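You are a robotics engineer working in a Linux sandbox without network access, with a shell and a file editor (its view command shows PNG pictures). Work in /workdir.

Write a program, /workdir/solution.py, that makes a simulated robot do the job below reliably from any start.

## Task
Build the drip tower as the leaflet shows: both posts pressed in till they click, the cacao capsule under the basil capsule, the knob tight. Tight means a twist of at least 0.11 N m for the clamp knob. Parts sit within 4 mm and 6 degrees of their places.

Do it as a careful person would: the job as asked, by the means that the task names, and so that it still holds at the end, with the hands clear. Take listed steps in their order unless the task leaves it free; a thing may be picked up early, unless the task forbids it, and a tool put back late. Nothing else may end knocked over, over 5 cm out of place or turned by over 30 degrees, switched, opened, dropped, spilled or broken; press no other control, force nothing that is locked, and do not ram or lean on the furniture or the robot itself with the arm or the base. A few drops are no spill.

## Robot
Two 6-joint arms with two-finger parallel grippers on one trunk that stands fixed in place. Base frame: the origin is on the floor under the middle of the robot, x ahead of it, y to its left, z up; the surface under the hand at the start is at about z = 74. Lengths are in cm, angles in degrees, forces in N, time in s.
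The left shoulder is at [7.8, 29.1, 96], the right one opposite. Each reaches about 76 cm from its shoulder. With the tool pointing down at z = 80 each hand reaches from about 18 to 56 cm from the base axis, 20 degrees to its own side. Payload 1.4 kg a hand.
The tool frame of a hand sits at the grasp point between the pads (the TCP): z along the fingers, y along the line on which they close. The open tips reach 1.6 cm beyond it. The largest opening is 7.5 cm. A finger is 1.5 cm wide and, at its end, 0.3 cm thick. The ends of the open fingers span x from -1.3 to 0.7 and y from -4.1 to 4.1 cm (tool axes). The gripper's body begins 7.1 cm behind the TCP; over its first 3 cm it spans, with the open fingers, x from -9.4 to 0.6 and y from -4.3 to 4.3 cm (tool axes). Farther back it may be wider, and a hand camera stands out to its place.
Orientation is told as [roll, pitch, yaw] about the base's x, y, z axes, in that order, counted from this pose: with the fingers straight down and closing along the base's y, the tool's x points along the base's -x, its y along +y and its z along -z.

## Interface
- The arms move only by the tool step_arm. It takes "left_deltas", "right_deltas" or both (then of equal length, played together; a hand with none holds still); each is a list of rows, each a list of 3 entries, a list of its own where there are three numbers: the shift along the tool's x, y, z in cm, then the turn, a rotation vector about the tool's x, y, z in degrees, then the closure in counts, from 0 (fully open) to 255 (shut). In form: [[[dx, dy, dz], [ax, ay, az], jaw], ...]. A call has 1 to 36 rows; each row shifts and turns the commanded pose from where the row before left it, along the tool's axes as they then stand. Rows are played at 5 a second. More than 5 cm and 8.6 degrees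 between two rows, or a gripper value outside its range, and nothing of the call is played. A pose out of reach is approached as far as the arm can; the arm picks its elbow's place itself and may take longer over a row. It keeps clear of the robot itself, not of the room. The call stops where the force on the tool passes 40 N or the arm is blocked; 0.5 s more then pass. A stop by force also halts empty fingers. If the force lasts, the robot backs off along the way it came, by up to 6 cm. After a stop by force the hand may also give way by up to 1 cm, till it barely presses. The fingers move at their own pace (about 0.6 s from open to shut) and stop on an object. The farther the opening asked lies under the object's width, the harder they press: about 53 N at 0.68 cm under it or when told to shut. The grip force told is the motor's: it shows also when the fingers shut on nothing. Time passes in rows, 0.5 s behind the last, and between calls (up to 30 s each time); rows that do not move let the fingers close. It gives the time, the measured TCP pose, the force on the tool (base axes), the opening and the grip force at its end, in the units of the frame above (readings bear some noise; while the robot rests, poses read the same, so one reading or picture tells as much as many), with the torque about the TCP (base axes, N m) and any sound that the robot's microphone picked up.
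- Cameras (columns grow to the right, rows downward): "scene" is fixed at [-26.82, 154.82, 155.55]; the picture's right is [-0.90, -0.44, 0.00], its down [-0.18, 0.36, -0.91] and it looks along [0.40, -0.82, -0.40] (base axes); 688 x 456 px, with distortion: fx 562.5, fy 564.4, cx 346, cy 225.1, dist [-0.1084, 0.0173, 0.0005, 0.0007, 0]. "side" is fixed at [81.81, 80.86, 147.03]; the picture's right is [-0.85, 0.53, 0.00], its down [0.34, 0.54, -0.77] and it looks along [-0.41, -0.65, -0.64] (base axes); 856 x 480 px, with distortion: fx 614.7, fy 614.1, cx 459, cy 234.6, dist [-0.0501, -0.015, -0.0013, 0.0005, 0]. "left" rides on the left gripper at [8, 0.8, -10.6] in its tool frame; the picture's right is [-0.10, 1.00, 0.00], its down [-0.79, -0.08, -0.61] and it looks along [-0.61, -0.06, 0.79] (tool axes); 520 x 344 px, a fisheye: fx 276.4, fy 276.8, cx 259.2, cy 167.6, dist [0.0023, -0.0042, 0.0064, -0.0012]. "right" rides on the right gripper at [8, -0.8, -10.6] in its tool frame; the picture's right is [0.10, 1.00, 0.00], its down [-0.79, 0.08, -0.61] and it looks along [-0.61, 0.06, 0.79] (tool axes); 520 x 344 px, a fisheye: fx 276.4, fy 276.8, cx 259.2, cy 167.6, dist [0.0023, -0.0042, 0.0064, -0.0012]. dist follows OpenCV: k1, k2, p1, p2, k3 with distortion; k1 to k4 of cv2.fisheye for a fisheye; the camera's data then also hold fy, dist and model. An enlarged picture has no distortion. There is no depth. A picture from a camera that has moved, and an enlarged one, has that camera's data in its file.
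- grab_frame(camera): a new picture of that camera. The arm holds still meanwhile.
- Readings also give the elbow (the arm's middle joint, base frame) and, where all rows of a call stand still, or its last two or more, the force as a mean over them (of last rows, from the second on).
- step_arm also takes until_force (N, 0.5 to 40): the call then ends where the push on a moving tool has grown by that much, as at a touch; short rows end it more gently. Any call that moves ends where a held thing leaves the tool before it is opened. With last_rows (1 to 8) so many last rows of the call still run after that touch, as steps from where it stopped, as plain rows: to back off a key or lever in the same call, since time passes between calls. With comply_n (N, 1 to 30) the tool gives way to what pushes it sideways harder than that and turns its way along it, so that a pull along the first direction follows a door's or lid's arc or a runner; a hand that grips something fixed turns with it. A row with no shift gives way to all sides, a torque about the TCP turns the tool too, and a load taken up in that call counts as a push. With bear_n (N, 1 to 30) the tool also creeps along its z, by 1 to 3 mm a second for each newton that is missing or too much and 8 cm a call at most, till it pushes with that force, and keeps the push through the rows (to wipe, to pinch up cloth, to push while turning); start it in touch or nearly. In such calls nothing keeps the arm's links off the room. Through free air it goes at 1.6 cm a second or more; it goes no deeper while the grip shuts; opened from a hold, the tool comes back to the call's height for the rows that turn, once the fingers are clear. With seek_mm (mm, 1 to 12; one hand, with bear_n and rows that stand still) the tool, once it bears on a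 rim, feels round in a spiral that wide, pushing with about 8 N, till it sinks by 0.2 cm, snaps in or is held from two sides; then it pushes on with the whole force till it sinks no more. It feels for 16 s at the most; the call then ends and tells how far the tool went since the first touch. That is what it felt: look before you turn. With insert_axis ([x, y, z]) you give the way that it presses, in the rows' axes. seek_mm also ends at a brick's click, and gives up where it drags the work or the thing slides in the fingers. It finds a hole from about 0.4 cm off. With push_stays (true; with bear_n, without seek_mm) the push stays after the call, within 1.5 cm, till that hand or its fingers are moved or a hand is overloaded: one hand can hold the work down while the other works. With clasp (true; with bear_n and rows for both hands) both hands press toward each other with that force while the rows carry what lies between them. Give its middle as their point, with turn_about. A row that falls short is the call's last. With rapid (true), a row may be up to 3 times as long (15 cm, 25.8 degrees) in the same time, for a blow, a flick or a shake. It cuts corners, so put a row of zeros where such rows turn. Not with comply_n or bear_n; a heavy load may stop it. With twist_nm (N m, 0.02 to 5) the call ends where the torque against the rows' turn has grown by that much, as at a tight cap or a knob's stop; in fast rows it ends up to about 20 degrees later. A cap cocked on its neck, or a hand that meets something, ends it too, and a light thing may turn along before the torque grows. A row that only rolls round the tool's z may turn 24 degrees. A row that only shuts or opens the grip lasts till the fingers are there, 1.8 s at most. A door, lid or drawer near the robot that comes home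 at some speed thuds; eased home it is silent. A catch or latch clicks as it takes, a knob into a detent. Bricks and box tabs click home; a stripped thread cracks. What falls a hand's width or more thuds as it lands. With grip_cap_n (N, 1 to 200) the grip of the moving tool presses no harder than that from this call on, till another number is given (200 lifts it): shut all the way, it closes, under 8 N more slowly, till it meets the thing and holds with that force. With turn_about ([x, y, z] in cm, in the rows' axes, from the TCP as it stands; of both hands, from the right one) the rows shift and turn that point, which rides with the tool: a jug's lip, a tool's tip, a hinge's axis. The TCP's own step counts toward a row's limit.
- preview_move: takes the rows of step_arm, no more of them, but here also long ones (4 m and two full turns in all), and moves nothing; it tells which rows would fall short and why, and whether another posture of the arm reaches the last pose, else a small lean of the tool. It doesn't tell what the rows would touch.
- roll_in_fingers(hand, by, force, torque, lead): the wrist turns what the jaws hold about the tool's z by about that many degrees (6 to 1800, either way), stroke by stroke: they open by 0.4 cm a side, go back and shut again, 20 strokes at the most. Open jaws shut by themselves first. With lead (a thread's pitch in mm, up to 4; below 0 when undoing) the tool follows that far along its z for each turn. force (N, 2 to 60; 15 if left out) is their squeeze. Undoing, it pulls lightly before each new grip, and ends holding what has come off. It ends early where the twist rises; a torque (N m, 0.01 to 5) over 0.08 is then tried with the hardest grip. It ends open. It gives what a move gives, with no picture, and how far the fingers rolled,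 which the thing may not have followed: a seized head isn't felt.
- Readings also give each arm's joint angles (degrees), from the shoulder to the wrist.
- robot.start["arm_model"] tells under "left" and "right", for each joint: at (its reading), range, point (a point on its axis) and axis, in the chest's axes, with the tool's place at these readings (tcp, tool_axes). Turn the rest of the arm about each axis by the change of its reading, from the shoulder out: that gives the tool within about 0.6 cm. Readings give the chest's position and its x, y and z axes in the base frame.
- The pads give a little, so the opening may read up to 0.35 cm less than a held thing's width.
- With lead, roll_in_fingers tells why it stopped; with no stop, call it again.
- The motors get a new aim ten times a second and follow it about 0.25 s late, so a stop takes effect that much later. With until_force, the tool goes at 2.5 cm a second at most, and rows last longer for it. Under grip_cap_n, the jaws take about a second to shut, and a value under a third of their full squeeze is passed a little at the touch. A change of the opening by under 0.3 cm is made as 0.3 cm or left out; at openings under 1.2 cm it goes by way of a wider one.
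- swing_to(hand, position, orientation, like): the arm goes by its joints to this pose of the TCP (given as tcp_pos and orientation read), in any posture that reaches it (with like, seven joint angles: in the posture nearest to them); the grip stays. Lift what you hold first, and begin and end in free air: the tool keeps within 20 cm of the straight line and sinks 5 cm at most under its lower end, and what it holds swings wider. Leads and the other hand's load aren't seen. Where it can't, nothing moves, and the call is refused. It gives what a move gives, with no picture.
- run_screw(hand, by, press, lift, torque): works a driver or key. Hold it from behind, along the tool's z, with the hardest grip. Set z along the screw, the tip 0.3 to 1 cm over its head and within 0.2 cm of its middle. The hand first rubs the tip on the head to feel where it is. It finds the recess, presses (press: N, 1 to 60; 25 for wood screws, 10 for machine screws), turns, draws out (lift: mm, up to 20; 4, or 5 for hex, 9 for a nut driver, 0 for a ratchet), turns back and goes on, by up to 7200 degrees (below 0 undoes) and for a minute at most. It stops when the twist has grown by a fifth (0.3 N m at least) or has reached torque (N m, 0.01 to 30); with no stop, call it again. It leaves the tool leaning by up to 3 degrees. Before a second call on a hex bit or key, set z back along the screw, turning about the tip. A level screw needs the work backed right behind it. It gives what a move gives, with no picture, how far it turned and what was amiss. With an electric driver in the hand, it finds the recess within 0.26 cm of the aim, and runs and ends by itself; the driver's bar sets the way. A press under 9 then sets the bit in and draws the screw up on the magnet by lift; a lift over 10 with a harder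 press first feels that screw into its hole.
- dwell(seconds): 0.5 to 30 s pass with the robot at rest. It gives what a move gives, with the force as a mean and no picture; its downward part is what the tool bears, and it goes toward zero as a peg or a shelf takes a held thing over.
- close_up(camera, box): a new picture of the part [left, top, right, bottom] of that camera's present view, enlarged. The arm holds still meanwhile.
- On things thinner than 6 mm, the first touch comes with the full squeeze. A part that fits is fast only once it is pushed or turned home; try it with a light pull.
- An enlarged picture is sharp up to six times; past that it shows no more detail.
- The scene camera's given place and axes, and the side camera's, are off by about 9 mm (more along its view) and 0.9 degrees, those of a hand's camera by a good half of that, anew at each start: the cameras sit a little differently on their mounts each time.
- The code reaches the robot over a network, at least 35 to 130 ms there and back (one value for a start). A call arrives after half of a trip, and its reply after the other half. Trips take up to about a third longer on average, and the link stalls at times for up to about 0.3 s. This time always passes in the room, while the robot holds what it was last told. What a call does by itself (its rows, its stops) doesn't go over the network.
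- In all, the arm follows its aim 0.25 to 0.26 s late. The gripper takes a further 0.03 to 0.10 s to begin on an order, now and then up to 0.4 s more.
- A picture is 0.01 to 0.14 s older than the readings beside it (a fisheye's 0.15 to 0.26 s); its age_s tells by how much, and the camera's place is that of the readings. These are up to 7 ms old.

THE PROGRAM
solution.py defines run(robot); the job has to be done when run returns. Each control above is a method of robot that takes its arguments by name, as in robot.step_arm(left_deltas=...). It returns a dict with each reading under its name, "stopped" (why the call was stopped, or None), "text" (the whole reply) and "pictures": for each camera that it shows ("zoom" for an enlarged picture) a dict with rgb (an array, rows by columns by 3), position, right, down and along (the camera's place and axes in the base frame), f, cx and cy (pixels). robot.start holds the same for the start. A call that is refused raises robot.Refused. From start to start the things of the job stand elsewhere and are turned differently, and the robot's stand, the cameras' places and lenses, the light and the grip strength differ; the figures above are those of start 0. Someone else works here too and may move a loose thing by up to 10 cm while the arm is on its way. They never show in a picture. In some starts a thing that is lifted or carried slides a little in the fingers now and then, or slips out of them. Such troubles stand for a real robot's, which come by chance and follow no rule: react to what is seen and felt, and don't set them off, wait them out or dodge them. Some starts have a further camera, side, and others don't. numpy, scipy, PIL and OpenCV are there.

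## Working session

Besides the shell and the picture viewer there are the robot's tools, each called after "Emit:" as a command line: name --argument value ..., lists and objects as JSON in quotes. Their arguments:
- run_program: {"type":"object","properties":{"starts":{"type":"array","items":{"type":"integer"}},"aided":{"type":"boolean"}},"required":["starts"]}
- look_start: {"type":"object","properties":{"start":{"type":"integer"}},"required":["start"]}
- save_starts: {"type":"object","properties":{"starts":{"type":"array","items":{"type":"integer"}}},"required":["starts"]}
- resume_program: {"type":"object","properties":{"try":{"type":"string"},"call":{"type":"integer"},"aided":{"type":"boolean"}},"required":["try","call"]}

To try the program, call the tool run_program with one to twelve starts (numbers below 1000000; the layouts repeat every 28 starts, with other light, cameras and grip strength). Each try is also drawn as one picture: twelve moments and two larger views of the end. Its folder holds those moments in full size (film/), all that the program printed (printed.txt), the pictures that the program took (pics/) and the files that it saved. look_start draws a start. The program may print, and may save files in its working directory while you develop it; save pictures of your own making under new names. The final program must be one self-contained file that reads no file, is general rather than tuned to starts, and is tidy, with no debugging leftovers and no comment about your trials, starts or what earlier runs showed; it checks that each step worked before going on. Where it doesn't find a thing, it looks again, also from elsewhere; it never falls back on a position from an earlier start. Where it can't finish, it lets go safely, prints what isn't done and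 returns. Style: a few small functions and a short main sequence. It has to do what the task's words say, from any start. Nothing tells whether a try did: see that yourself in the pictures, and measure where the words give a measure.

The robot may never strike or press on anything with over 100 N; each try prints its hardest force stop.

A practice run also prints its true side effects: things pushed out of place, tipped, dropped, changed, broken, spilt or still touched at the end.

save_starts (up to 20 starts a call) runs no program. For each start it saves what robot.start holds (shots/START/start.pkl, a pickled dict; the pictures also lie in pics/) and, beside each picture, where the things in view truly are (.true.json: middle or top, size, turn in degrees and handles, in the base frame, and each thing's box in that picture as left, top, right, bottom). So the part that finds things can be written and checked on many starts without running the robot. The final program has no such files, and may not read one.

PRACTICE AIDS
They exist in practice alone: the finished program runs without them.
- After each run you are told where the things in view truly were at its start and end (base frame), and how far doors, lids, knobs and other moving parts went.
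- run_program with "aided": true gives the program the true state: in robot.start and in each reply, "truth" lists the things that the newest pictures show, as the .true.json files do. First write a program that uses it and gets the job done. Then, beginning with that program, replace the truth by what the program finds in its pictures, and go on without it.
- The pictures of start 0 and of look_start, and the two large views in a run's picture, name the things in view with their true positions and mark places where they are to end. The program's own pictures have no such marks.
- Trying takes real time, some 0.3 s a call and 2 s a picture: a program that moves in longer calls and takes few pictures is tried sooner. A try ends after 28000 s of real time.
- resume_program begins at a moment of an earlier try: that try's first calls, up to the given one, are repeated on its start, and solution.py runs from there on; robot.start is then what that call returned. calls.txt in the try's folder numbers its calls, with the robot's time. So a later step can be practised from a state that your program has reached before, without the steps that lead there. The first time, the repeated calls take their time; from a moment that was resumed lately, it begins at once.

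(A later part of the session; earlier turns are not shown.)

```bash
cd /workdir; cat src/d_world.py src/e_vision.py src/f_scene.py
```

```text
# ---------------------------------------------------------------- the estimate of arms and things

class Belief:
    """A Kalman filter over six-vectors: small errors of poses, and joint offsets."""

    def __init__(self):
        self.guesses, self.cov = [], np.zeros((0, 0))

    def add(self, guess, sigma):
        guess.at = slice(len(self.cov), len(self.cov) + 6)
        self.guesses.append(guess)
        self.cov = np.pad(self.cov, (0, 6))
        self.loosen(guess, sigma)
        return guess

    def loosen(self, guess, sigma):
        self.cov[guess.at, guess.at] += np.diag(np.square(sigma))

    def shake(self, things, T, sigma):
        """The things may have moved together, by sigma in level axes at the origin of T."""
        J = np.zeros((len(self.cov), 6))
        for thing in things:
            J[thing.at] = adjoint(inv(thing.pose) @ shift(*T[:3, 3])) * sigma
        self.cov += J @ J.T

    def renew(self, guess, J):
        """From now on the error of guess is J times the errors held so far."""
        rows = J @ self.cov
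        self.cov[guess.at], self.cov[:, guess.at] = rows, rows.T
        self.cov[guess.at, guess.at] = rows @ J.T

    def slopes(self, *terms):
        """The 6 x n matrix that holds each (guess, 6 x 6 block) of terms in that guess's columns."""
        J = np.zeros((6, len(self.cov)))
        for guess, block in terms:
            J[:, guess.at] += block
        return J

    @contextmanager
    def trial(self):
        """Whatever is taken to be so within the block is forgotten after it."""
        cov, states = self.cov.copy(), [dict(vars(guess)) for guess in self.guesses]
        try:
            yield
        finally:
            self.cov = cov
            for guess, state in zip(self.guesses, states):
                vars(guess).update(state)

    def update(self, residual, noise):
        """residual() gives the measured less the expected twist, and its slopes. Surprises count for less."""
        total = np.zeros(len(self.cov))
        error, J = residual()
        noise = noise * max(1, error @ np.linalg.solve(J @ self.cov @ J.T + noise, error) / 15) ** 2
        for _ in range(4):
            error, J = residual()
            gain = self.cov @ J.T @ inv(J @ self.cov @ J.T + noise)
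            step = gain @ (error + J @ total) - total
            total += step
            for guess in self.guesses:
                guess.nudge(step[guess.at])
            if norm(J @ step) < .02:
                break
        self.cov -= gain @ (J @ self.cov)
        self.cov = (self.cov + self.cov.T) / 2


class Offsets:
    def __init__(self, value):
        self.value = np.array(value, float)

    def nudge(self, step):
        self.value = self.value + step


class Frame:
    def __init__(self, T):
        self.T = T

    def nudge(self, step):
        self.T = self.T @ twist(step)


class ArmModel:
    """Where an arm's tool and camera truly are, given its joint readings q."""
    WOBBLE = spread(.04, .04, .06, .1)

    def __init__(self, belief, side):
        self.belief, self.side, self.q, self.width = belief, side, np.zeros(6), 7.5
        self.root = belief.add(Frame(shoulder(side)), spread(1.2, 1.0, .9, .9))
        self.zero = belief.add(Offsets(np.zeros(6)), [1.2, 1.2, 1.2, 3, 3, 3])
        self.sag = belief.add(Offsets([0, .37, 0, .5, 1.25, 0]), [0, .15, .15, .25, .3, 0])
        self.wobble = belief.add(Frame(np.eye(4)), self.WOBBLE)
        self.mount = belief.add(Frame(camera_mount(side)), spread(.4, .6, .45, .45))

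    def set_joints(self, q):
        """The part of the error that follows no rule fades as the posture changes."""
        keep = np.exp(-np.abs(q - self.q).max() / 12)
        self.q, self.wobble.T = q, twist(keep * between(np.eye(4), self.wobble.T))
        self.belief.renew(self.wobble, self.belief.slopes((self.wobble, keep * np.eye(6))))
        self.belief.loosen(self.wobble, self.WOBBLE * np.sqrt(1 - keep ** 2))

    def frames(self, q):
        true = q + self.zero.value + self.sag.value * gravity_levers(self.side, q)
        return self.root.T @ links(self.side, true)

    def tool_at(self, q):
        return self.frames(q)[..., 6, :, :] @ self.wobble.T

    def joints_for(self, T):
        q = solve_joints(self.side, inv(self.root.T) @ T @ inv(self.wobble.T)) - self.zero.value
        return q - self.sag.value * gravity_levers(self.side, q)

    @property
    def pose(self):
        return self.tool_at(self.q)

    @property
    def camera(self):
        return self.pose @ self.mount.T

    def slopes(self):
        points, axes = joint_lines(self.side, self.frames(self.q))
        joints = np.c_[np.cross(points, axes), axes].T * DEG
        return self.belief.slopes((self.root, adjoint(self.root.T)), (self.zero, joints),
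                                  (self.sag, joints * gravity_levers(self.side, self.q)),
                                  (self.wobble, adjoint(self.pose)))

    def camera_slopes(self):
        return self.slopes() + self.belief.slopes((self.mount, adjoint(self.camera)))


class Thing(Frame):
    """A part or a rack. Its pose T counts from the hand that holds it, else from the robot's base."""

    def __init__(self, belief, name, shape):
        super().__init__(np.eye(4))
        self.belief, self.name, self.shape, self.holder, self.known = belief, name, shape, None, False
        belief.add(self, np.zeros(6))

    @property
    def pose(self):
        return self.holder.pose @ self.T if self.holder else self.T

    @property
    def middle(self):
        return apply(self.pose, self.shape.bounds[0])

    def slopes(self):
        return self.belief.slopes((self, adjoint(self.pose))) + (self.holder.slopes() if self.holder else 0)

    def put(self, T, sigma, like=None, holder=None):
        """Take the thing to be at T, as far off as the thing or arm named by like, and by sigma more."""
        J = (like.slopes() if like else self.belief.slopes()) - (holder.slopes() if holder else 0)
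        self.belief.renew(self, adjoint(inv(T)) @ J)
        self.T, self.holder, self.known = inv(holder.pose) @ T if holder else T, holder, True
        self.shake(sigma)

    def shake(self, sigma):
        self.belief.shake([self], shift(*self.middle), sigma)


# ---------------------------------------------------------------- fitting edges to pictures

class Picture:
    def __init__(self, rgb, focal, centre, fisheye=None):
        self.rgb, self.focal, self.centre, self.fisheye = rgb, np.array(focal), np.array(centre), fisheye
        self.size = np.array(rgb.shape[1::-1])

    def pixels(self, points):
        """Where points in the camera's frame show."""
        flat, depth = points[..., :2], points[..., 2:]
        if self.fisheye is None:
            return flat / np.maximum(depth, 1e-3) * self.focal + self.centre
        radius = norm(flat, axis=-1, keepdims=True) + 1e-9
        angle = np.arctan2(radius, depth)
        return flat / radius * angle * np.polyval([*self.fisheye[3::-1], 1], angle ** 2) * self.focal + self.centre

    def shows(self, pixels, border=3):
        return ((pixels > border) & (pixels < self.size - 1 - border)).all(-1)

    def mask(self, solids, T):
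        """An image that is 0 on and near the border and the solids at pose T, and 1 elsewhere."""
        mask = np.ones(self.size[::-1], np.uint8)
        for solid in solids:
            points = apply(T, solid.vertices)
            if points[:, Z].min() > 0:
                cv2.fillConvexPoly(mask, cv2.convexHull(self.pixels(points).clip(-3000, 3000).astype(np.int32)), 0)
        return cv2.erode(mask, np.ones((9, 9), np.uint8), borderValue=0)

    @cached_property
    def half(self):
        return Picture(cv2.pyrDown(self.rgb), self.focal / 2, self.centre / 2, self.fisheye)

    @cached_property
    def smooth(self):
        return cv2.GaussianBlur(self.rgb.astype(np.float32), (0, 0), .7)

    @cached_property
    def field(self):
        return edge_field(cv2.GaussianBlur(self.smooth, (0, 0), .8))

    def sample(self, pixels):
        pixels = pixels.astype(np.float32)
        return cv2.remap(self.smooth, pixels[..., X], pixels[..., Y], cv2.INTER_LINEAR, borderMode=cv2.BORDER_REPLICATE)

    def offsets(self, pixels, normals, sigma):
        """How far along each normal the nearby edge lies, and how sure that is (0 to 1)."""
        steps = np.arange(-int(3 * sigma) - 3, int(3 * sigma) + 4)
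        across, along = pixels[:, None] + steps[:, None] * normals[:, None], normals[:, None, ::-1] * [1, -1]
        profile = sum(self.sample(across + k * along) for k in (-1.5, 0, 1.5)) / 3
        slope = norm(profile[:, 2:] - profile[:, :-2], axis=2) / 2
        before, here, after = slope[:, :-2], slope[:, 1:-1], slope[:, 2:]
        contrast = here / (1.6 + .03 * profile[:, 2:-2].mean(2))
        peak = (here > before) & (here >= after) & (contrast > .5)
        place = steps[2:-2] + peak * .5 * (before - after) / np.minimum(before - 2 * here + after, -1e-6)
        weight = peak * contrast ** 2 / (1 + contrast ** 2) * np.exp(-.5 * (place / sigma) ** 2)
        total = weight.sum(1)
        return (weight * place).sum(1) / (total + 1e-9), total / (total + .15)

    def best_shift(self, pixels, normals, reach):
        """The shift of a whole outline, up to reach pixels, at which it meets the most edges."""
        field, size, score = np.pad(self.field, ((reach, reach), (reach, reach), (0, 0))), 2 * reach + 1, 0
        for (x, y), direction in zip(np.round(pixels).astype(int), doubled(normals)):
            score = score + field[y:y + size, x:x + size] @ direction
        steps = np.arange(-reach, reach + 1)
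        score = score * (1 - .15 * (steps ** 2 + steps[:, None] ** 2) / reach ** 2)
        return steps[list(np.unravel_index(score.argmax(), score.shape))][::-1]


def edge_field(image, floor=1.5):
    """Per pixel, the edge's normal with its angle doubled, and a length near 1 where the edge is clear."""
    gx, gy = cv2.Sobel(image, -1, 1, 0, scale=1 / 8), cv2.Sobel(image, -1, 0, 1, scale=1 / 8)
    xx, xy, yy = (np.einsum('ijk,ijk->ij', a, b) for a, b in ((gx, gx), (gx, gy), (gy, gy)))
    return np.dstack([xx - yy, 2 * xy]) / (xx + yy + (floor + .03 * image[..., 1]) ** 2)[..., None]


def doubled(normals):
    return np.c_[normals[:, X] ** 2 - normals[:, Y] ** 2, 2 * normals[:, X] * normals[:, Y]].astype(np.float32)


def project(picture, T, points, directions):
    """Pixels and normals of a shape's edge points at pose T, and how they move along the normal as T twists."""
    moved = picture.pixels(apply(T, points + 1e-3 * np.r_[np.zeros((1, 3)), np.eye(3)][:, None]))
    slopes = np.moveaxis(moved[1:] - moved[0], 0, 1) * 1e3
    tangents = np.einsum('ni,nij->nj', directions, slopes)
    normals = tangents[:, ::-1] * [-1, 1] / (norm(tangents, axis=1, keepdims=True) + 1e-9)
    push = np.einsum('nij,nj->ni', slopes, normals)
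    return moved[0], normals, np.c_[push, np.cross(points, push)]


def hidden(points, eye, screens):
    """Which points the screens, each a shape with its pose and a margin, hide from the eye."""
    out = np.zeros(len(points), bool)
    for shape, T, grow in screens:
        back = inv(T)
        local, local_eye = apply(back, points), apply(back, eye)
        for solid in shape.solids:
            out |= solid.hides(local, local_eye, grow)
    return out


def visible_edges(picture, shape, T, screens):
    """The edge points of a shape that show in the picture. All poses count from the camera."""
    eye = inv(T)[:3, 3]
    points, directions = shape.outline(eye)
    sight = (points - eye) / norm(points - eye, axis=1, keepdims=True)
    keep = picture.shows(picture.pixels(apply(T, points))) & (np.abs((sight * directions).sum(1)) < .97)
    points, directions = points[keep], directions[keep]
    keep = ~hidden(apply(T, points), np.zeros(3), screens)
    return points[keep], directions[keep]


class Fit:
    """The pose T, from the camera, at which a shape's edges best meet those of a picture.

    It starts from a guess with covariance prior. score (0 to 1) tells how well they meet, and count on how many
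    points; info is what the picture alone tells about the pose.
    """

    def __init__(self, picture, shape, guess, prior, screens, self_hiding=True):
        self.T, self.score, self.count, self.info = guess, 0.0, 0, np.zeros((6, 6))
        self.guess, self.stiffness = guess, inv(prior + 1e-10 * np.eye(6))
        for stage in range(2):
            own = [(shape, self.T, -.03)] * self_hiding
            self.edges = visible_edges(picture, shape, self.T, screens + own)
            self.count = len(self.edges[0])
            if self.count < 10:
                self.score = 0.0
                return
            if stage:
                self.refine(picture, (1.5, 1.2, 1, 1))
            else:
                self.search(picture, prior)

    def search(self, picture, prior):
        pixels, _, J = project(picture, self.T, *self.edges)
        doubt, levels = np.sqrt(np.percentile(((J @ prior) * J).sum(1), 90)), [picture]
        while doubt > 3 * 2 ** (len(levels) - 1) and np.ptp(pixels, axis=0).max() > 35 * 2 ** len(levels):
            levels.append(levels[-1].half)
        if doubt > 1:
            pixels, normals, J = project(levels[-1], self.T, *self.edges)
            inside, reach = levels[-1].shows(pixels, 0), int(min(3 * doubt / 2 ** (len(levels) - 1) + 2, 60))
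            self.step(J, normals @ levels[-1].best_shift(pixels[inside], normals[inside], reach), np.ones(len(J)))
        for level in levels[::-1]:
            self.refine(level, (2.5, 2, 1.5, 1.2) if level is levels[-1] and doubt > 1 else (1.5, 1.2))

    def refine(self, picture, sigmas):
        for sigma in sigmas:
            pixels, normals, J = project(picture, self.T, *self.edges)
            offsets, sure = picture.offsets(pixels, normals, sigma)
            sure = sure * picture.shows(pixels)
            self.step(J, 1.15 * offsets, sure)
        self.score = (sure * np.exp(-.25 * offsets ** 2)).mean() / .85

    def step(self, J, offsets, weights):
        self.info = (J.T * weights) @ J * .5
        pull = J.T @ (weights * offsets) * .5 - self.stiffness @ between(self.guess, self.T)
        self.T = self.T @ twist(np.linalg.solve(self.info + self.stiffness, pull))

    def noise(self):
        """The covariance of the measured pose, allowing for small errors in the shape's measures."""
        points = self.edges[0]
        middle = points.mean(0)
        size, sight = norm(points - middle, axis=1).mean(), middle - inv(self.T)[:3, 3]
        floor = np.diag(np.r_[[.012] * 3, [.012 / size] * 3] ** 2)
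        floor[:3, :3] += np.outer(sight, sight) * (.015 / size) ** 2
        lever = adjoint(shift(*middle))
        return inv(self.info + np.diag([1e-3] * 3 + [1e-1] * 3)) + lever @ floor @ lever.T

    def remainder(self):
        """The twist by which the guess has held the fit back."""
        pull = self.stiffness @ between(self.guess, self.T)
        return np.linalg.solve(self.info + np.diag([1e-3] * 3 + [1e-1] * 3), pull)


def as_picture(data):
    fisheye = data['dist'] if data.get('model') == 'fisheye' else None
    return Picture(np.asarray(data['rgb']), (data['f'], data.get('fy', data['f'])), (data['cx'], data['cy']), fisheye)


# ---------------------------------------------------------------- the scene: what is where, and what is in the way

TRUNK = Shape().solid(corners(24, 100, 84, 1), corners(24, 100, 97, 1))
CAMERA_BOOM = Shape().solid(corners(3, 3.6, -10.4, 8.3), corners(3, 3.6, -13.6, 8.3)).solid(
    corners(7, 1.4, -11.6, 3.5), corners(7, 1.4, -13, 3.5))
LIMBS = [Shape().solid(ring(3.8, -3, count=8), ring(3.8, length + 3, count=8)) for length in (UPPER_ARM, FOREARM)]
FOREARM_BALLS = np.array([[0, 0, z, 4.2] for z in np.linspace(3, FOREARM, 5)])
SEEN = .55


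class View:
    """A picture from one arm's camera, with the postures of both arms at that moment."""

    def __init__(self, arm, picture, arms):
        self.arm, self.picture, self.postures = arm, picture, [(a, a.q, a.width) for a in arms]
        self.q, self.width = arm.q, arm.width

    @property
    def camera(self):
        return self.arm.frames(self.q)[6] @ self.arm.mount.T

    @cached_property
    def free(self):
        """A mask of the pixels that neither the hand nor the picture's border spoils."""
        mask = self.picture.mask(gripper_shape(round(self.width, 1)).solids[:-1], inv(self.arm.mount.T))
        mask[int(self.picture.pixels(np.array([0, .5, 1]))[Y]):] = 0
        return mask

    def __enter__(self):
        self.now = [(arm, arm.q, arm.width) for arm, _, _ in self.postures]
        self.restore(self.postures)

    def __exit__(self, *_):
        self.restore(self.now)

    @staticmethod
    def restore(postures):
        for arm, q, arm.width in postures:
            arm.set_joints(q)


class Scene:
    def __init__(self):
        self.belief, self.arms, self.built, self.at_rest = Belief(), [], [], True
        self.things = {name: Thing(self.belief, name, shape) for name, shape in SHAPES.items()}

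    def __getitem__(self, name):
        return self.things[name]

    def known(self, but=()):
        return [thing for thing in self.things.values() if thing.known and thing not in but]

    def loose(self, but=()):
        """The parts that lie on the table by themselves."""
        return [thing for thing in self.known([*but, *self.built]) if not thing.holder and thing.name != BASE
                and thing.name not in RACKED and apply(thing.pose, thing.shape.skin)[:, Z].min() < TABLE + .3]

    @staticmethod
    def arm_shapes(arm):
        frames = arm.frames(arm.q)
        return [(gripper_shape(round(arm.width, 1)), arm.pose), (CAMERA_BOOM, arm.pose), *zip(LIMBS, frames[1:3])]

    def screens(self, arm, but=()):
        """All that may hide something from the arm's camera, with poses from that camera."""
        back = inv(arm.camera)
        screens = [(thing.shape, back @ thing.pose, .04) for thing in self.known(but)]
        for other in self.arms:
            shapes = self.arm_shapes(other)
            screens += [(shape, back @ T, .12) for shape, T in (shapes[:1] if other is arm else shapes)]
        return screens

    def furniture(self, but=()):
        """The things that no hand holds, and the robot's trunk, as shapes with poses."""
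        return [(thing.shape, thing.pose) for thing in self.known(but) if not thing.holder] + [(TRUNK, np.eye(4))]

    def obstacles(self, arm):
        """All that the arm must keep clear of."""
        load = [(thing.shape, thing.pose) for thing in self.known() if thing.holder is arm.other]
        return self.furniture() + self.arm_shapes(arm.other) + load

    def relative(self, arm, thing):
        """The thing's pose from the arm's camera, and the slopes of its error."""
        return inv(arm.camera) @ thing.pose, adjoint(inv(thing.pose)) @ (thing.slopes() - arm.camera_slopes())

    def fit(self, arm, picture, thing):
        T, J = self.relative(arm, thing)
        return Fit(picture, thing.shape, T, J @ self.belief.cov @ J.T, self.screens(arm, [thing]))

    def absorb(self, arm, thing, fit):
        def residual():
            T, J = self.relative(arm, thing)
            return between(T, fit.T) + fit.remainder(), J
        self.belief.update(residual, fit.noise())

    def watch(self, arm, picture, things):
        """Corrects the estimate by those of the things that show where they are expected. Returns their fits."""
        fits = {}
        for thing in things:
            fits[thing] = fit = self.fit(arm, picture, thing)
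            if fit.score > SEEN:
                self.absorb(arm, thing, fit)
        return fits

    def watch_fingers(self, arm, picture):
        """Corrects the camera's place on the hand by the fingers' outline."""
        def relative():
            return inv(arm.mount.T), self.belief.slopes((arm.mount, -adjoint(arm.mount.T)))

        def residual():
            T, J = relative()
            return between(T, fit.T) + fit.remainder(), J
        T, J = relative()
        fit = Fit(picture, gripper_shape(arm.width), T, J @ self.belief.cov @ J.T, [], self_hiding=False)
        if fit.score > .7:
            self.belief.update(residual, fit.noise() + np.diag(spread(.04, .04, .15, .15) ** 2))
        return fit.score > .7


def clearance(balls, obstacles, table=True):
    """For each row of balls (middle and radius), the least distance to the obstacles; at most 4 cm."""
    points, radii = balls[..., :3].reshape(-1, 3), balls[..., 3].ravel()
    gaps = np.minimum(points[:, Z] - TABLE if table else np.inf, radii + 4)
    for shape, T in obstacles:
        middle, radius = shape.bounds
        near = np.flatnonzero(np.square(points - apply(T, middle)).sum(1) < np.square(radius + gaps))
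        if len(near):
            local = apply(inv(T), points[near])
            gaps[near] = np.min([gaps[near]] + [solid.distance(local) for solid in shape.solids], 0)
    return (gaps - radii).reshape(balls.shape[:-1]).min(-1)


def carry(T, balls):
    """The balls moved to each of the poses T."""
    points = apply(T, balls[:, :3])
    return np.concatenate([points, np.broadcast_to(balls[:, 3:], points.shape[:-1] + (1,))], -1)


def as_balls(points):
    return np.c_[points, np.zeros(len(points))]
```

```bash
cd /workdir; cat src/g_arm.py src/i_look.py src/j_grasp.py
```

```text
# ---------------------------------------------------------------- moving an arm

TRAVEL = np.array([.8, .8, .6, .45, .35, .22])        # cm of the hand's travel per degree of each joint
STIFFNESS = np.array([90, 90, 90, 13, 10, 10]) * DEG  # N m per degree
FULL_OPENING = 7.5


class Dropped(Trouble):
    """What the hand held has left it."""


def extent(moves):
    """The size of twists in cm, with two degrees counting as one cm."""
    return np.maximum(norm(moves[..., :3], axis=-1), norm(moves[..., 3:], axis=-1) / DEG / 2)


def eased(length):
    """Fractions of a move that starts and ends gently and has steps of at most 1 / length."""
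    u = np.linspace(0, 1, 1 + int(np.ceil(1.3 * length + 1e-6)))[1:]
    return u - .3 * np.sin(2 * np.pi * u) / (2 * np.pi)


class Arm(ArmModel):
    def __init__(self, robot, scene, name):
        super().__init__(scene.belief, 1 if name == 'left' else -1)
        self.robot, self.scene, self.name, self.opening, self.bias = robot, scene, name, FULL_OPENING, np.zeros(6)
        self.random = np.random.default_rng(0)
        scene.arms.append(self)
        self.read(robot.start)
        self.command, self.lens = self.q, as_picture(robot.start['pictures'][name])

    @property
    def other(self):
        return next(arm for arm in self.scene.arms if arm is not self)

    @property
    def held(self):
        return next((thing for thing in self.scene.known() if thing.holder is self), None)

    @property
    def home(self):
        return shift(30, 47 * self.side, 102) @ pointing(30 * self.side, 20)

    def read(self, reply):
        R = Rotation.from_euler('xyz', reply[self.name + '_orientation'], degrees=True).as_matrix()
        self.read_pose(pose(R, reply[self.name + '_tcp_pos']) @ pointing(0, 0))
        self.width, self.squeeze = reply[self.name + '_gripper_width'], reply[self.name + '_finger_force']

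    def read_pose(self, T):
        q = solve_joints(self.side, inv(shoulder(self.side)) @ T)
        if np.isfinite(q).all():
            self.set_joints(q)

    def play(self, path, **options):
        """Sends the joint readings of path as rows. Returns the last reply."""
        jaw = int(round(255 * (1 - np.clip(self.opening / FULL_OPENING, 0, 1))))
        for first in range(0, len(path), 36):
            chunk = np.vstack([self.command, path[first:first + 36]])
            tools = links(self.side, chunk)[:, 6]
            rows = [[d[:3].tolist(), np.degrees(d[3:]).tolist(), jaw] for d in between(tools[:-1], tools[1:])]
            reply = self.robot.step_arm(**{self.name + '_deltas': rows}, **options)
            for arm in self.scene.arms:
                arm.read(reply)
            self.command, self.scene.at_rest = chunk[-1], False
            if reply['stopped']:
                self.command, self.bias = self.q, np.zeros(6)
                raise (Dropped if 'left the tool' in reply['stopped'] else Trouble)(reply['stopped'])
        return reply

    def move_joints(self, *corners_):
        """Moves by the joints from corner to corner, about 3.5 cm a row at the fastest."""
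        path = []
        for a, b in zip([self.command, *corners_], corners_):
            tools = links(self.side, np.linspace(a, b, 9))[:, 6]
            path += list(a + np.outer(eased(8 * extent(between(tools[:-1], tools[1:])).max() / 3.5), b - a))
        self.play(np.array(path))

    def slide(self, T, step=1.0):
        """Moves the tool straight to T, about step cm a row. Returns the last reply."""
        start = self.tool_at(self.command)
        move = between(start, self.tool_at(self.reach(T) + self.bias))
        return self.play(self.reach(np.array([start @ twist(u * move) for u in eased(extent(move) / step)])))

    def reach(self, T):
        q = self.joints_for(T)
        if np.min(joint_room(q)) < 0:
            raise Trouble(f'the {self.name} arm cannot reach that far')
        return q

    def correct(self, T, tip, axes=(1, 1, 1)):
        """Biases the command against most of what a point of the tool lacks to its place at T. Returns that lack."""
        place, skew = apply(T, tip), T[:3, :3] @ between(self.pose, T)[3:]
        miss = (place - apply(self.pose, tip)) * axes
        fix = twist(.7 * np.r_[miss, skew * (norm(skew) > .6 * DEG)])
        self.bias = (self.bias + self.reach(shift(*place) @ fix @ shift(*-place) @ T) - self.reach(T)).clip(-3, 3)
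        return norm(miss)

    def settle(self, T, tip=np.zeros(3), tolerance=.04):
        """Brings the tool to T in spite of its soft joints. Only for free air."""
        self.slide(T)
        for _ in range(4):
            if norm(apply(T, tip) - apply(self.pose, tip)) < tolerance:
                return
            self.correct(T, tip)
            self.slide(T)

    def levers(self):
        """Maps a force (N) and a torque (N m) at the pads to how far the joints give, in degrees."""
        points, axes = joint_lines(self.side, self.frames(self.q))
        return np.c_[np.cross(axes, (self.pose @ PAD)[:3, 3] - points) / 100, axes] / STIFFNESS[:, None]

    @property
    def effort(self):
        """The force and torque that the hand exerts, judged by how far the joints trail their command."""
        levers = self.levers() * STIFFNESS[:, None]
        return np.linalg.solve(levers.T @ levers + 2e-4 * np.eye(6), levers.T @ (STIFFNESS * (self.command - self.q)))

    def push(self, T, effort, step=1.0):
        """Aims at T while exerting this force and torque."""
        self.bias = self.levers() @ effort
        return self.slide(T, step)

    def relax(self):
        self.push(self.pose, np.zeros(6))

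    def set_opening(self, opening, **options):
        self.opening = opening
        self.play(np.array([self.command] * 2), **options)

    def balls(self, q, width):
        frames = self.frames(q)
        return np.concatenate([carry(frames[..., 6, :, :], gripper_balls(width)),
                               carry(frames[..., 2, :, :], FOREARM_BALLS)], -2)

    def room(self, q, obstacles):
        """The clearance of the arm and its load at the postures q."""
        widths = {round(self.width, 1)} | (set() if self.held else {self.opening})
        balls = [self.balls(q, width) for width in widths]
        if self.held:
            balls.append(carry(self.tool_at(q) @ self.held.T, as_balls(self.held.shape.skin)))
        return clearance(np.concatenate(balls, -2), obstacles)

    def route(self, goal, margin):
        """Corners of a way to the posture goal that keeps a margin, except close to its ends."""
        obstacles, ends = self.scene.obstacles(self), np.array([self.q, goal])
        moves = [(shift(z=up), back) for up in (3, 8, 15, 24) for back in (0, 5, 13)]
        tools = [lift @ shift(*-back * outward) @ T for T in self.tool_at(ends) for lift, back in moves
                 for outward in [np.r_[(T - self.root.T)[:2, 3] / norm((T - self.root.T)[:2, 3]), 0]]]
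        near = self.joints_for(np.array(tools + [self.home]))
        near = near[joint_room(near) > 2]
        mixed = self.random.dirichlet(np.full(len(near), .05), 40) @ near + self.random.normal(0, 9, (40, 6))
        vias = np.vstack([near, mixed[joint_room(mixed) > 2]])
        nodes = np.vstack([ends, vias[self.room(vias, obstacles) > margin]])
        costs = norm((nodes[:, None] - nodes) * TRAVEL, axis=2) + 3
        tight, checked = self.room(ends, obstacles), set()
        while True:
            total, previous = dijkstra(costs, indices=1, return_predecessors=True)
            if not np.isfinite(total[0]):
                return None
            way = [0]
            while way[-1] != 1:
                way.append(previous[way[-1]])
            for a, b in set(zip(way, way[1:])) - checked:
                q = np.linspace(nodes[a], nodes[b], int(costs[a, b] / 1.2))
                need = np.min(tight - .15 + .08 * margin * norm((q[:, None] - ends) * TRAVEL, axis=2), 1)
                if (self.room(q, obstacles) < np.minimum(need, margin)).any():
                    costs[a, b] = costs[b, a] = np.inf
                    break
                checked.add((a, b))
            else:
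                return nodes[way[1:]]

    def travel(self, T):
        """Moves the tool to T round all that is known."""
        goal = self.reach(T)
        for margin in (3, 2, 1.2):
            way = self.route(goal, margin)
            if way is not None:
                self.bias = np.zeros(6)
                return self.move_joints(*way)
        raise Trouble(f'there is no free way for the {self.name} arm')

    def park(self):
        if extent(between(self.pose, self.home)) > 3:
            self.travel(self.home)

    def rest(self, seconds):
        reply, self.scene.at_rest = self.robot.dwell(seconds=seconds), True
        for arm in self.scene.arms:
            arm.read(reply)

    def snap(self, box=None):
        """A view from the hand's camera, of all it sees or enlarged from a box."""
        if not self.scene.at_rest:
            self.rest(.5)
        reply = (self.robot.grab_frame(camera=self.name) if box is None else
                 self.robot.close_up(camera=self.name, box=[int(b) for b in box]))
        data = next(iter(reply['pictures'].values()))
        axes = Rotation.from_matrix(np.c_[data['right'], data['down'], data['along']]).as_matrix()
        self.read_pose(pose(axes, data['position']) @ inv(camera_mount(self.side)))
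        return View(self, as_picture(data), self.scene.arms)


# ---------------------------------------------------------------- close looks

class Lost(Trouble):
    """A thing is not where it was seen last."""

    def __init__(self, thing):
        super().__init__(f'the {thing.name} is not where it was')
        self.thing = thing


def zoom(arm, point, radius):
    """A view enlarged to a ball round the point."""
    seen = apply(inv(arm.camera), point)
    centre = arm.lens.pixels(seen)
    half = np.clip(1.15 * radius / norm(seen) * arm.lens.focal[0], 55, 170)
    centre = centre.clip(half + 1, arm.lens.size - half - 1)
    return arm.snap(np.r_[centre - half, centre + half])


def look(arm, point, radius, first=()):
    """Corrects the estimate by a close look round the point, beginning with the things in first. Returns the fits."""
    near = [thing for thing in arm.scene.known(first) if norm(thing.middle - point) < radius + thing.shape.bounds[1] + 3]
    return arm.scene.watch(arm, zoom(arm, point, radius).picture, [*first, *near])


def is_seen(thing, fit):
    return fit.score > .72 * USUAL_SCORE.get(thing.name, .95)


def viewpoint(arm, point, things, avoid=(), tilt=35):
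    """A free pose from which the arm sees the things round the point, across the lines of sight in avoid."""
    scene = arm.scene
    azimuths, tilts, distances = (a.ravel() for a in np.meshgrid(np.arange(-150, 151, 10), np.arange(-5, 66, 10), (9, 13, 19)))
    tools = shift(*point) @ pointing(azimuths, tilts) @ shift(z=-distances)
    q, eyes = arm.joints_for(tools), apply(tools, arm.mount.T[None, :3, 3])[:, 0]
    sights = (point - eyes) / norm(point - eyes, axis=1, keepdims=True)
    costs = ((tilts - tilt) / 30) ** 2 + distances / 10 + norm((q - arm.q) * TRAVEL, axis=1) / 100
    costs += sum(3 * (sights @ line / norm(line)) ** 4 for line in avoid)
    usable = np.flatnonzero(joint_room(q) > 6)
    usable = usable[arm.room(q[usable], scene.obstacles(arm)) > 3]
    if not len(usable):
        raise Trouble(f'the {arm.name} arm finds no place to look from')
    usable = usable[np.argsort(costs[usable])[:40]]
    screens = [(shape, T, -.05) for shape, T in scene.obstacles(arm)]
    for thing in things:
        points = apply(thing.pose, thing.shape.points)
        points = points[np.argsort(norm(points - point, axis=1))[:50]]
        costs[usable] += [4 * hidden(points, eye, screens).mean() for eye in eyes[usable]]
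    return tools[usable[np.argmin(costs[usable])]]


def nearest_arm(scene, point):
    return min(scene.arms, key=lambda arm: bool(arm.held) * 100 + norm(arm.root.T[:2, 3] - point[:2]))


def views_round(arm, point, radius):
    """Whole and enlarged views of the table round a point, from three places."""
    views, sights = [], []
    for _ in range(3):
        arm.travel(viewpoint(arm, point + [0, 0, 5], [], sights, tilt=10))
        views += [arm.snap(), zoom(arm, point, radius)]
        sights.append(point - arm.camera[:3, 3])
    return views


def check_neighbours(scene, views):
    """Forgets the loose things that no longer show where the views should show them."""
    for thing in scene.known(scene.built):
        clear = [v for v in best_views(views, thing.shape, thing.pose, 3) if norm(v.camera[:3, 3] - thing.middle) < 40]
        fits = []
        for view in clear:
            with view:
                fits.append(scene.fit(view.arm, view.picture, thing))
        fits = [fit for fit in fits if fit.count > .3 * len(thing.shape.points)]
        if fits and not thing.holder and not any(is_seen(thing, fit) for fit in fits):
            thing.known = False


def search(scene, thing):
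    """Finds a lost thing again: round its last place first, then all over the table."""
    point = np.r_[thing.middle[:2], TABLE + 2]
    thing.put(thing.pose, np.zeros(6))
    rack = next((scene[name] for name, parts in RACKED.items() if thing.name in parts), None)
    thing.known, arm = False, nearest_arm(scene, point)
    arm.other.park()
    arm.opening = FULL_OPENING
    views = views_round(arm, point, 12)
    for region in ((point[:2] - 15, point[:2] + 15), WHOLE_TABLE):
        if region is WHOLE_TABLE:
            arm.park()
            views = [view for arm in scene.arms if not arm.held for view in survey(arm)]
        check_neighbours(scene, views)
        if rack and rack.known:
            accept_best(scene, views, [(thing, rack.pose @ RACKED[rack.name][thing.name])], .85)
        find(scene, views, [t for t in scene.things.values() if not t.known], region)
        if thing.known:
            return
    raise Trouble(f'the {thing.name} cannot be found')


# ---------------------------------------------------------------- choosing grasps

def grip(z, width, x=0, azimuth=0, out=0):
    """Where the pads meet a part and how wide it is there; the part's z stays in the hand's middle plane."""
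    return shift(x, 0, z) @ turn(Z, azimuth) @ shift(y=out), width


def arm_grips(neck):
    return [grip(.8, 1.8, neck, azimuth) for azimuth in (0, 180)] + [grip(.9, 3.18, 0, azimuth) for azimuth in (90, -90)]


def ring_grips(radius):
    return [grip(.8, .75, ARM_REACH, azimuth, out) for azimuth in range(0, 360, 20) for out in (radius, -radius)
            if out * np.sin(azimuth * DEG) < 2]


GRIPS = {  # the squeeze and the grips
    FLASK: (20, [grip(2.7, 5.58), grip(6.1, 3.0)]), FUNNEL: (15, [grip(2.5, 4.8)]), GLASS: (20, [grip(5.3, 4.86)]),
    RESERVOIR: (20, [grip(5.2, 5.46), grip(6.2, 5.46)]), FILTER: (25, [grip(6.6, .58)]), CACAO: (15, [grip(1.7, 4.32)]),
    BASIL: (15, [grip(1.7, 4.32)]), SPREADER: (20, [grip(1.05, 5.12)]), LID: (20, [grip(1.05, 5.76)]),
    KNOB: (25, [grip(1.8, 3.1)]), NEEDLE: (20, [grip(7.4, 1.71)]), SMALL_ARM: (60, arm_grips(3.5)),
    LARGE_ARM: (60, arm_grips(3.4)), LONG_POST: (60, [grip(z, 2.79) for z in (7, 9.5, 12)]),
    SHORT_POST: (60, [grip(z, 2.79) for z in (6, 8.5)])}
ROUGH_GRIPS = {SMALL_ARM: ring_grips(3.09), LARGE_ARM: ring_grips(3.38)}  # good enough for a move on the table
TILTS = np.r_[-10:60:5, 60:121:10]
STAND_OFF = 7
Grasp = namedtuple('Grasp', 'cost arm T width')  # T is the tool's pose in the part's frame


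def alike(shape):
    """The turns that leave a shape as it is."""
    return turn(Z, np.arange(shape.symmetry) * 360 / shape.symmetry)


def opening_for(width):
    return min(max(width + 1.7, 2.6), FULL_OPENING)


def grasp_costs(arm, thing, P, grasps, width, rise, obstacles):
    """How awkward it is to take or leave the thing at P with each of the grasps; inf where it can't be done."""
    tools = P @ grasps
    q = arm.joints_for(np.array([tools, tools @ shift(z=-3), tools @ shift(z=-STAND_OFF), shift(z=rise) @ tools]))
    room, costs = joint_room(q).min(0), np.full(grasps.shape[:-2], np.inf)
    usable = room > 4
    if usable.any():
        q = q[:, usable]
        balls = arm.balls(q, opening_for(width))
        gaps = np.minimum(clearance(balls, obstacles, False).min(0), 2 * clearance(balls[:3], [(thing.shape, P)], False).min(0))
        over_table = balls[0, ..., Z] - balls[0, ..., 3] - TABLE - .7 * (balls[0, ..., 3] > 0)
        free = (gaps > .15) & (over_table.min(-1) > .05)
        costs[usable] = np.where(free, .5 / np.maximum(gaps, .1) + 12 / room[usable] + ((q[0, :, 4] - 90) / 50) ** 2
                                 + (q[0, :, 5] / 100) ** 2 + ((180 - lean(tools[usable]) - 15) / 35) ** 2, np.inf)
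    return costs


def rise_from(scene, thing):
    """How far the thing has to be lifted to come free."""
    others = scene.furniture([thing])
    heights = np.arange(2, 13)
    free = clearance(carry(shift(z=heights) @ thing.pose, as_balls(thing.shape.skin)), others) > 1
    return heights[free.argmax()]


def ways_to_take(scene, thing, grips, obstacles):
    """The grasps by which the thing can be taken: the best one for each arm, grip and tilt."""
    ways, rise = [], rise_from(scene, thing)
    for arm, (place, width) in itertools.product(scene.arms, grips):
        grasps = alike(thing.shape) @ place @ pointing(0, TILTS[:, None]) @ inv(PAD)
        costs = grasp_costs(arm, thing, thing.pose, grasps, width, rise, obstacles)
        ways += [Grasp(row.min(), arm, T[row.argmin()], width) for row, T in zip(costs, grasps) if row.min() < np.inf]
    return sorted(ways, key=lambda way: way.cost)


def plan_transfer(scene, thing, ways, P, rise):
    """Of the ways to take the thing, the best one by which it can also be left at P, coming from rise above."""
    best, obstacles = Grasp(np.inf, None, None, 0), scene.furniture([thing])
    for way in ways:
        if way.cost < best.cost:
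            cost = way.cost + grasp_costs(way.arm, thing, P, alike(thing.shape) @ way.T, way.width, rise, obstacles).min()
            best = min(best, way._replace(cost=cost), key=lambda plan: plan.cost)
    return best if best.arm else None


def best_turn(arm, thing, P, rise):
    """Of the turns that leave the held thing as it is, the one that suits the hand best at P."""
    turns = alike(thing.shape)
    costs = grasp_costs(arm, thing, P, turns @ inv(thing.T), arm.width, rise, arm.scene.furniture())
    if not np.isfinite(costs).any():
        raise Trouble(f'the {thing.name} cannot be set down as it is held')
    return turns[costs.argmin()]


def rest_places(scene, thing, keep_out):
    """Poses on free parts of the table, best first: near, roomy, upright, and turned the way the tower needs."""
    spots = shift(*np.mgrid[34:53:3, -44:47:3].reshape(2, -1), TABLE)
    ways = [(abs(yaw) / 15, turn(Z, 180 + yaw)) for yaw in (range(-135, 136, 15) if thing.shape.symmetry == 1 else [0])]
    if lean(thing.pose) > 10:
        ways += [(6 + abs(yaw) / 15, turn(Z, 180 + yaw) @ turn(Y, lean(thing.pose))) for yaw in range(-120, 121, 30)]
    places = []
    for cost, way in ways:
        poses = spots @ shift(*-apply(way, thing.shape.bounds[0])[:2], -apply(way, thing.shape.skin)[:, Z].min()) @ way
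        balls = carry(poses, np.c_[thing.shape.skin, np.full(len(thing.shape.skin), 2)])
        gaps = 2 + clearance(balls, scene.furniture([thing]) + keep_out, False)
        radii = np.min([norm(spots[:, :2, 3] - arm.root.T[:2, 3], axis=1) for arm in scene.arms], 0)
        costs = cost + 12 / np.maximum(gaps, .1) + norm(spots[:, :3, 3] - thing.middle, axis=1) / 15 + np.abs(radii - 38) / 8
        costs += 20 * (balls[..., X].min(1) < 29)
        places += [(costs[i], poses[i]) for i in np.argsort(costs)[:25] if gaps[i] > 2]
    return [P for _, P in sorted(places, key=lambda place: place[0])]
```

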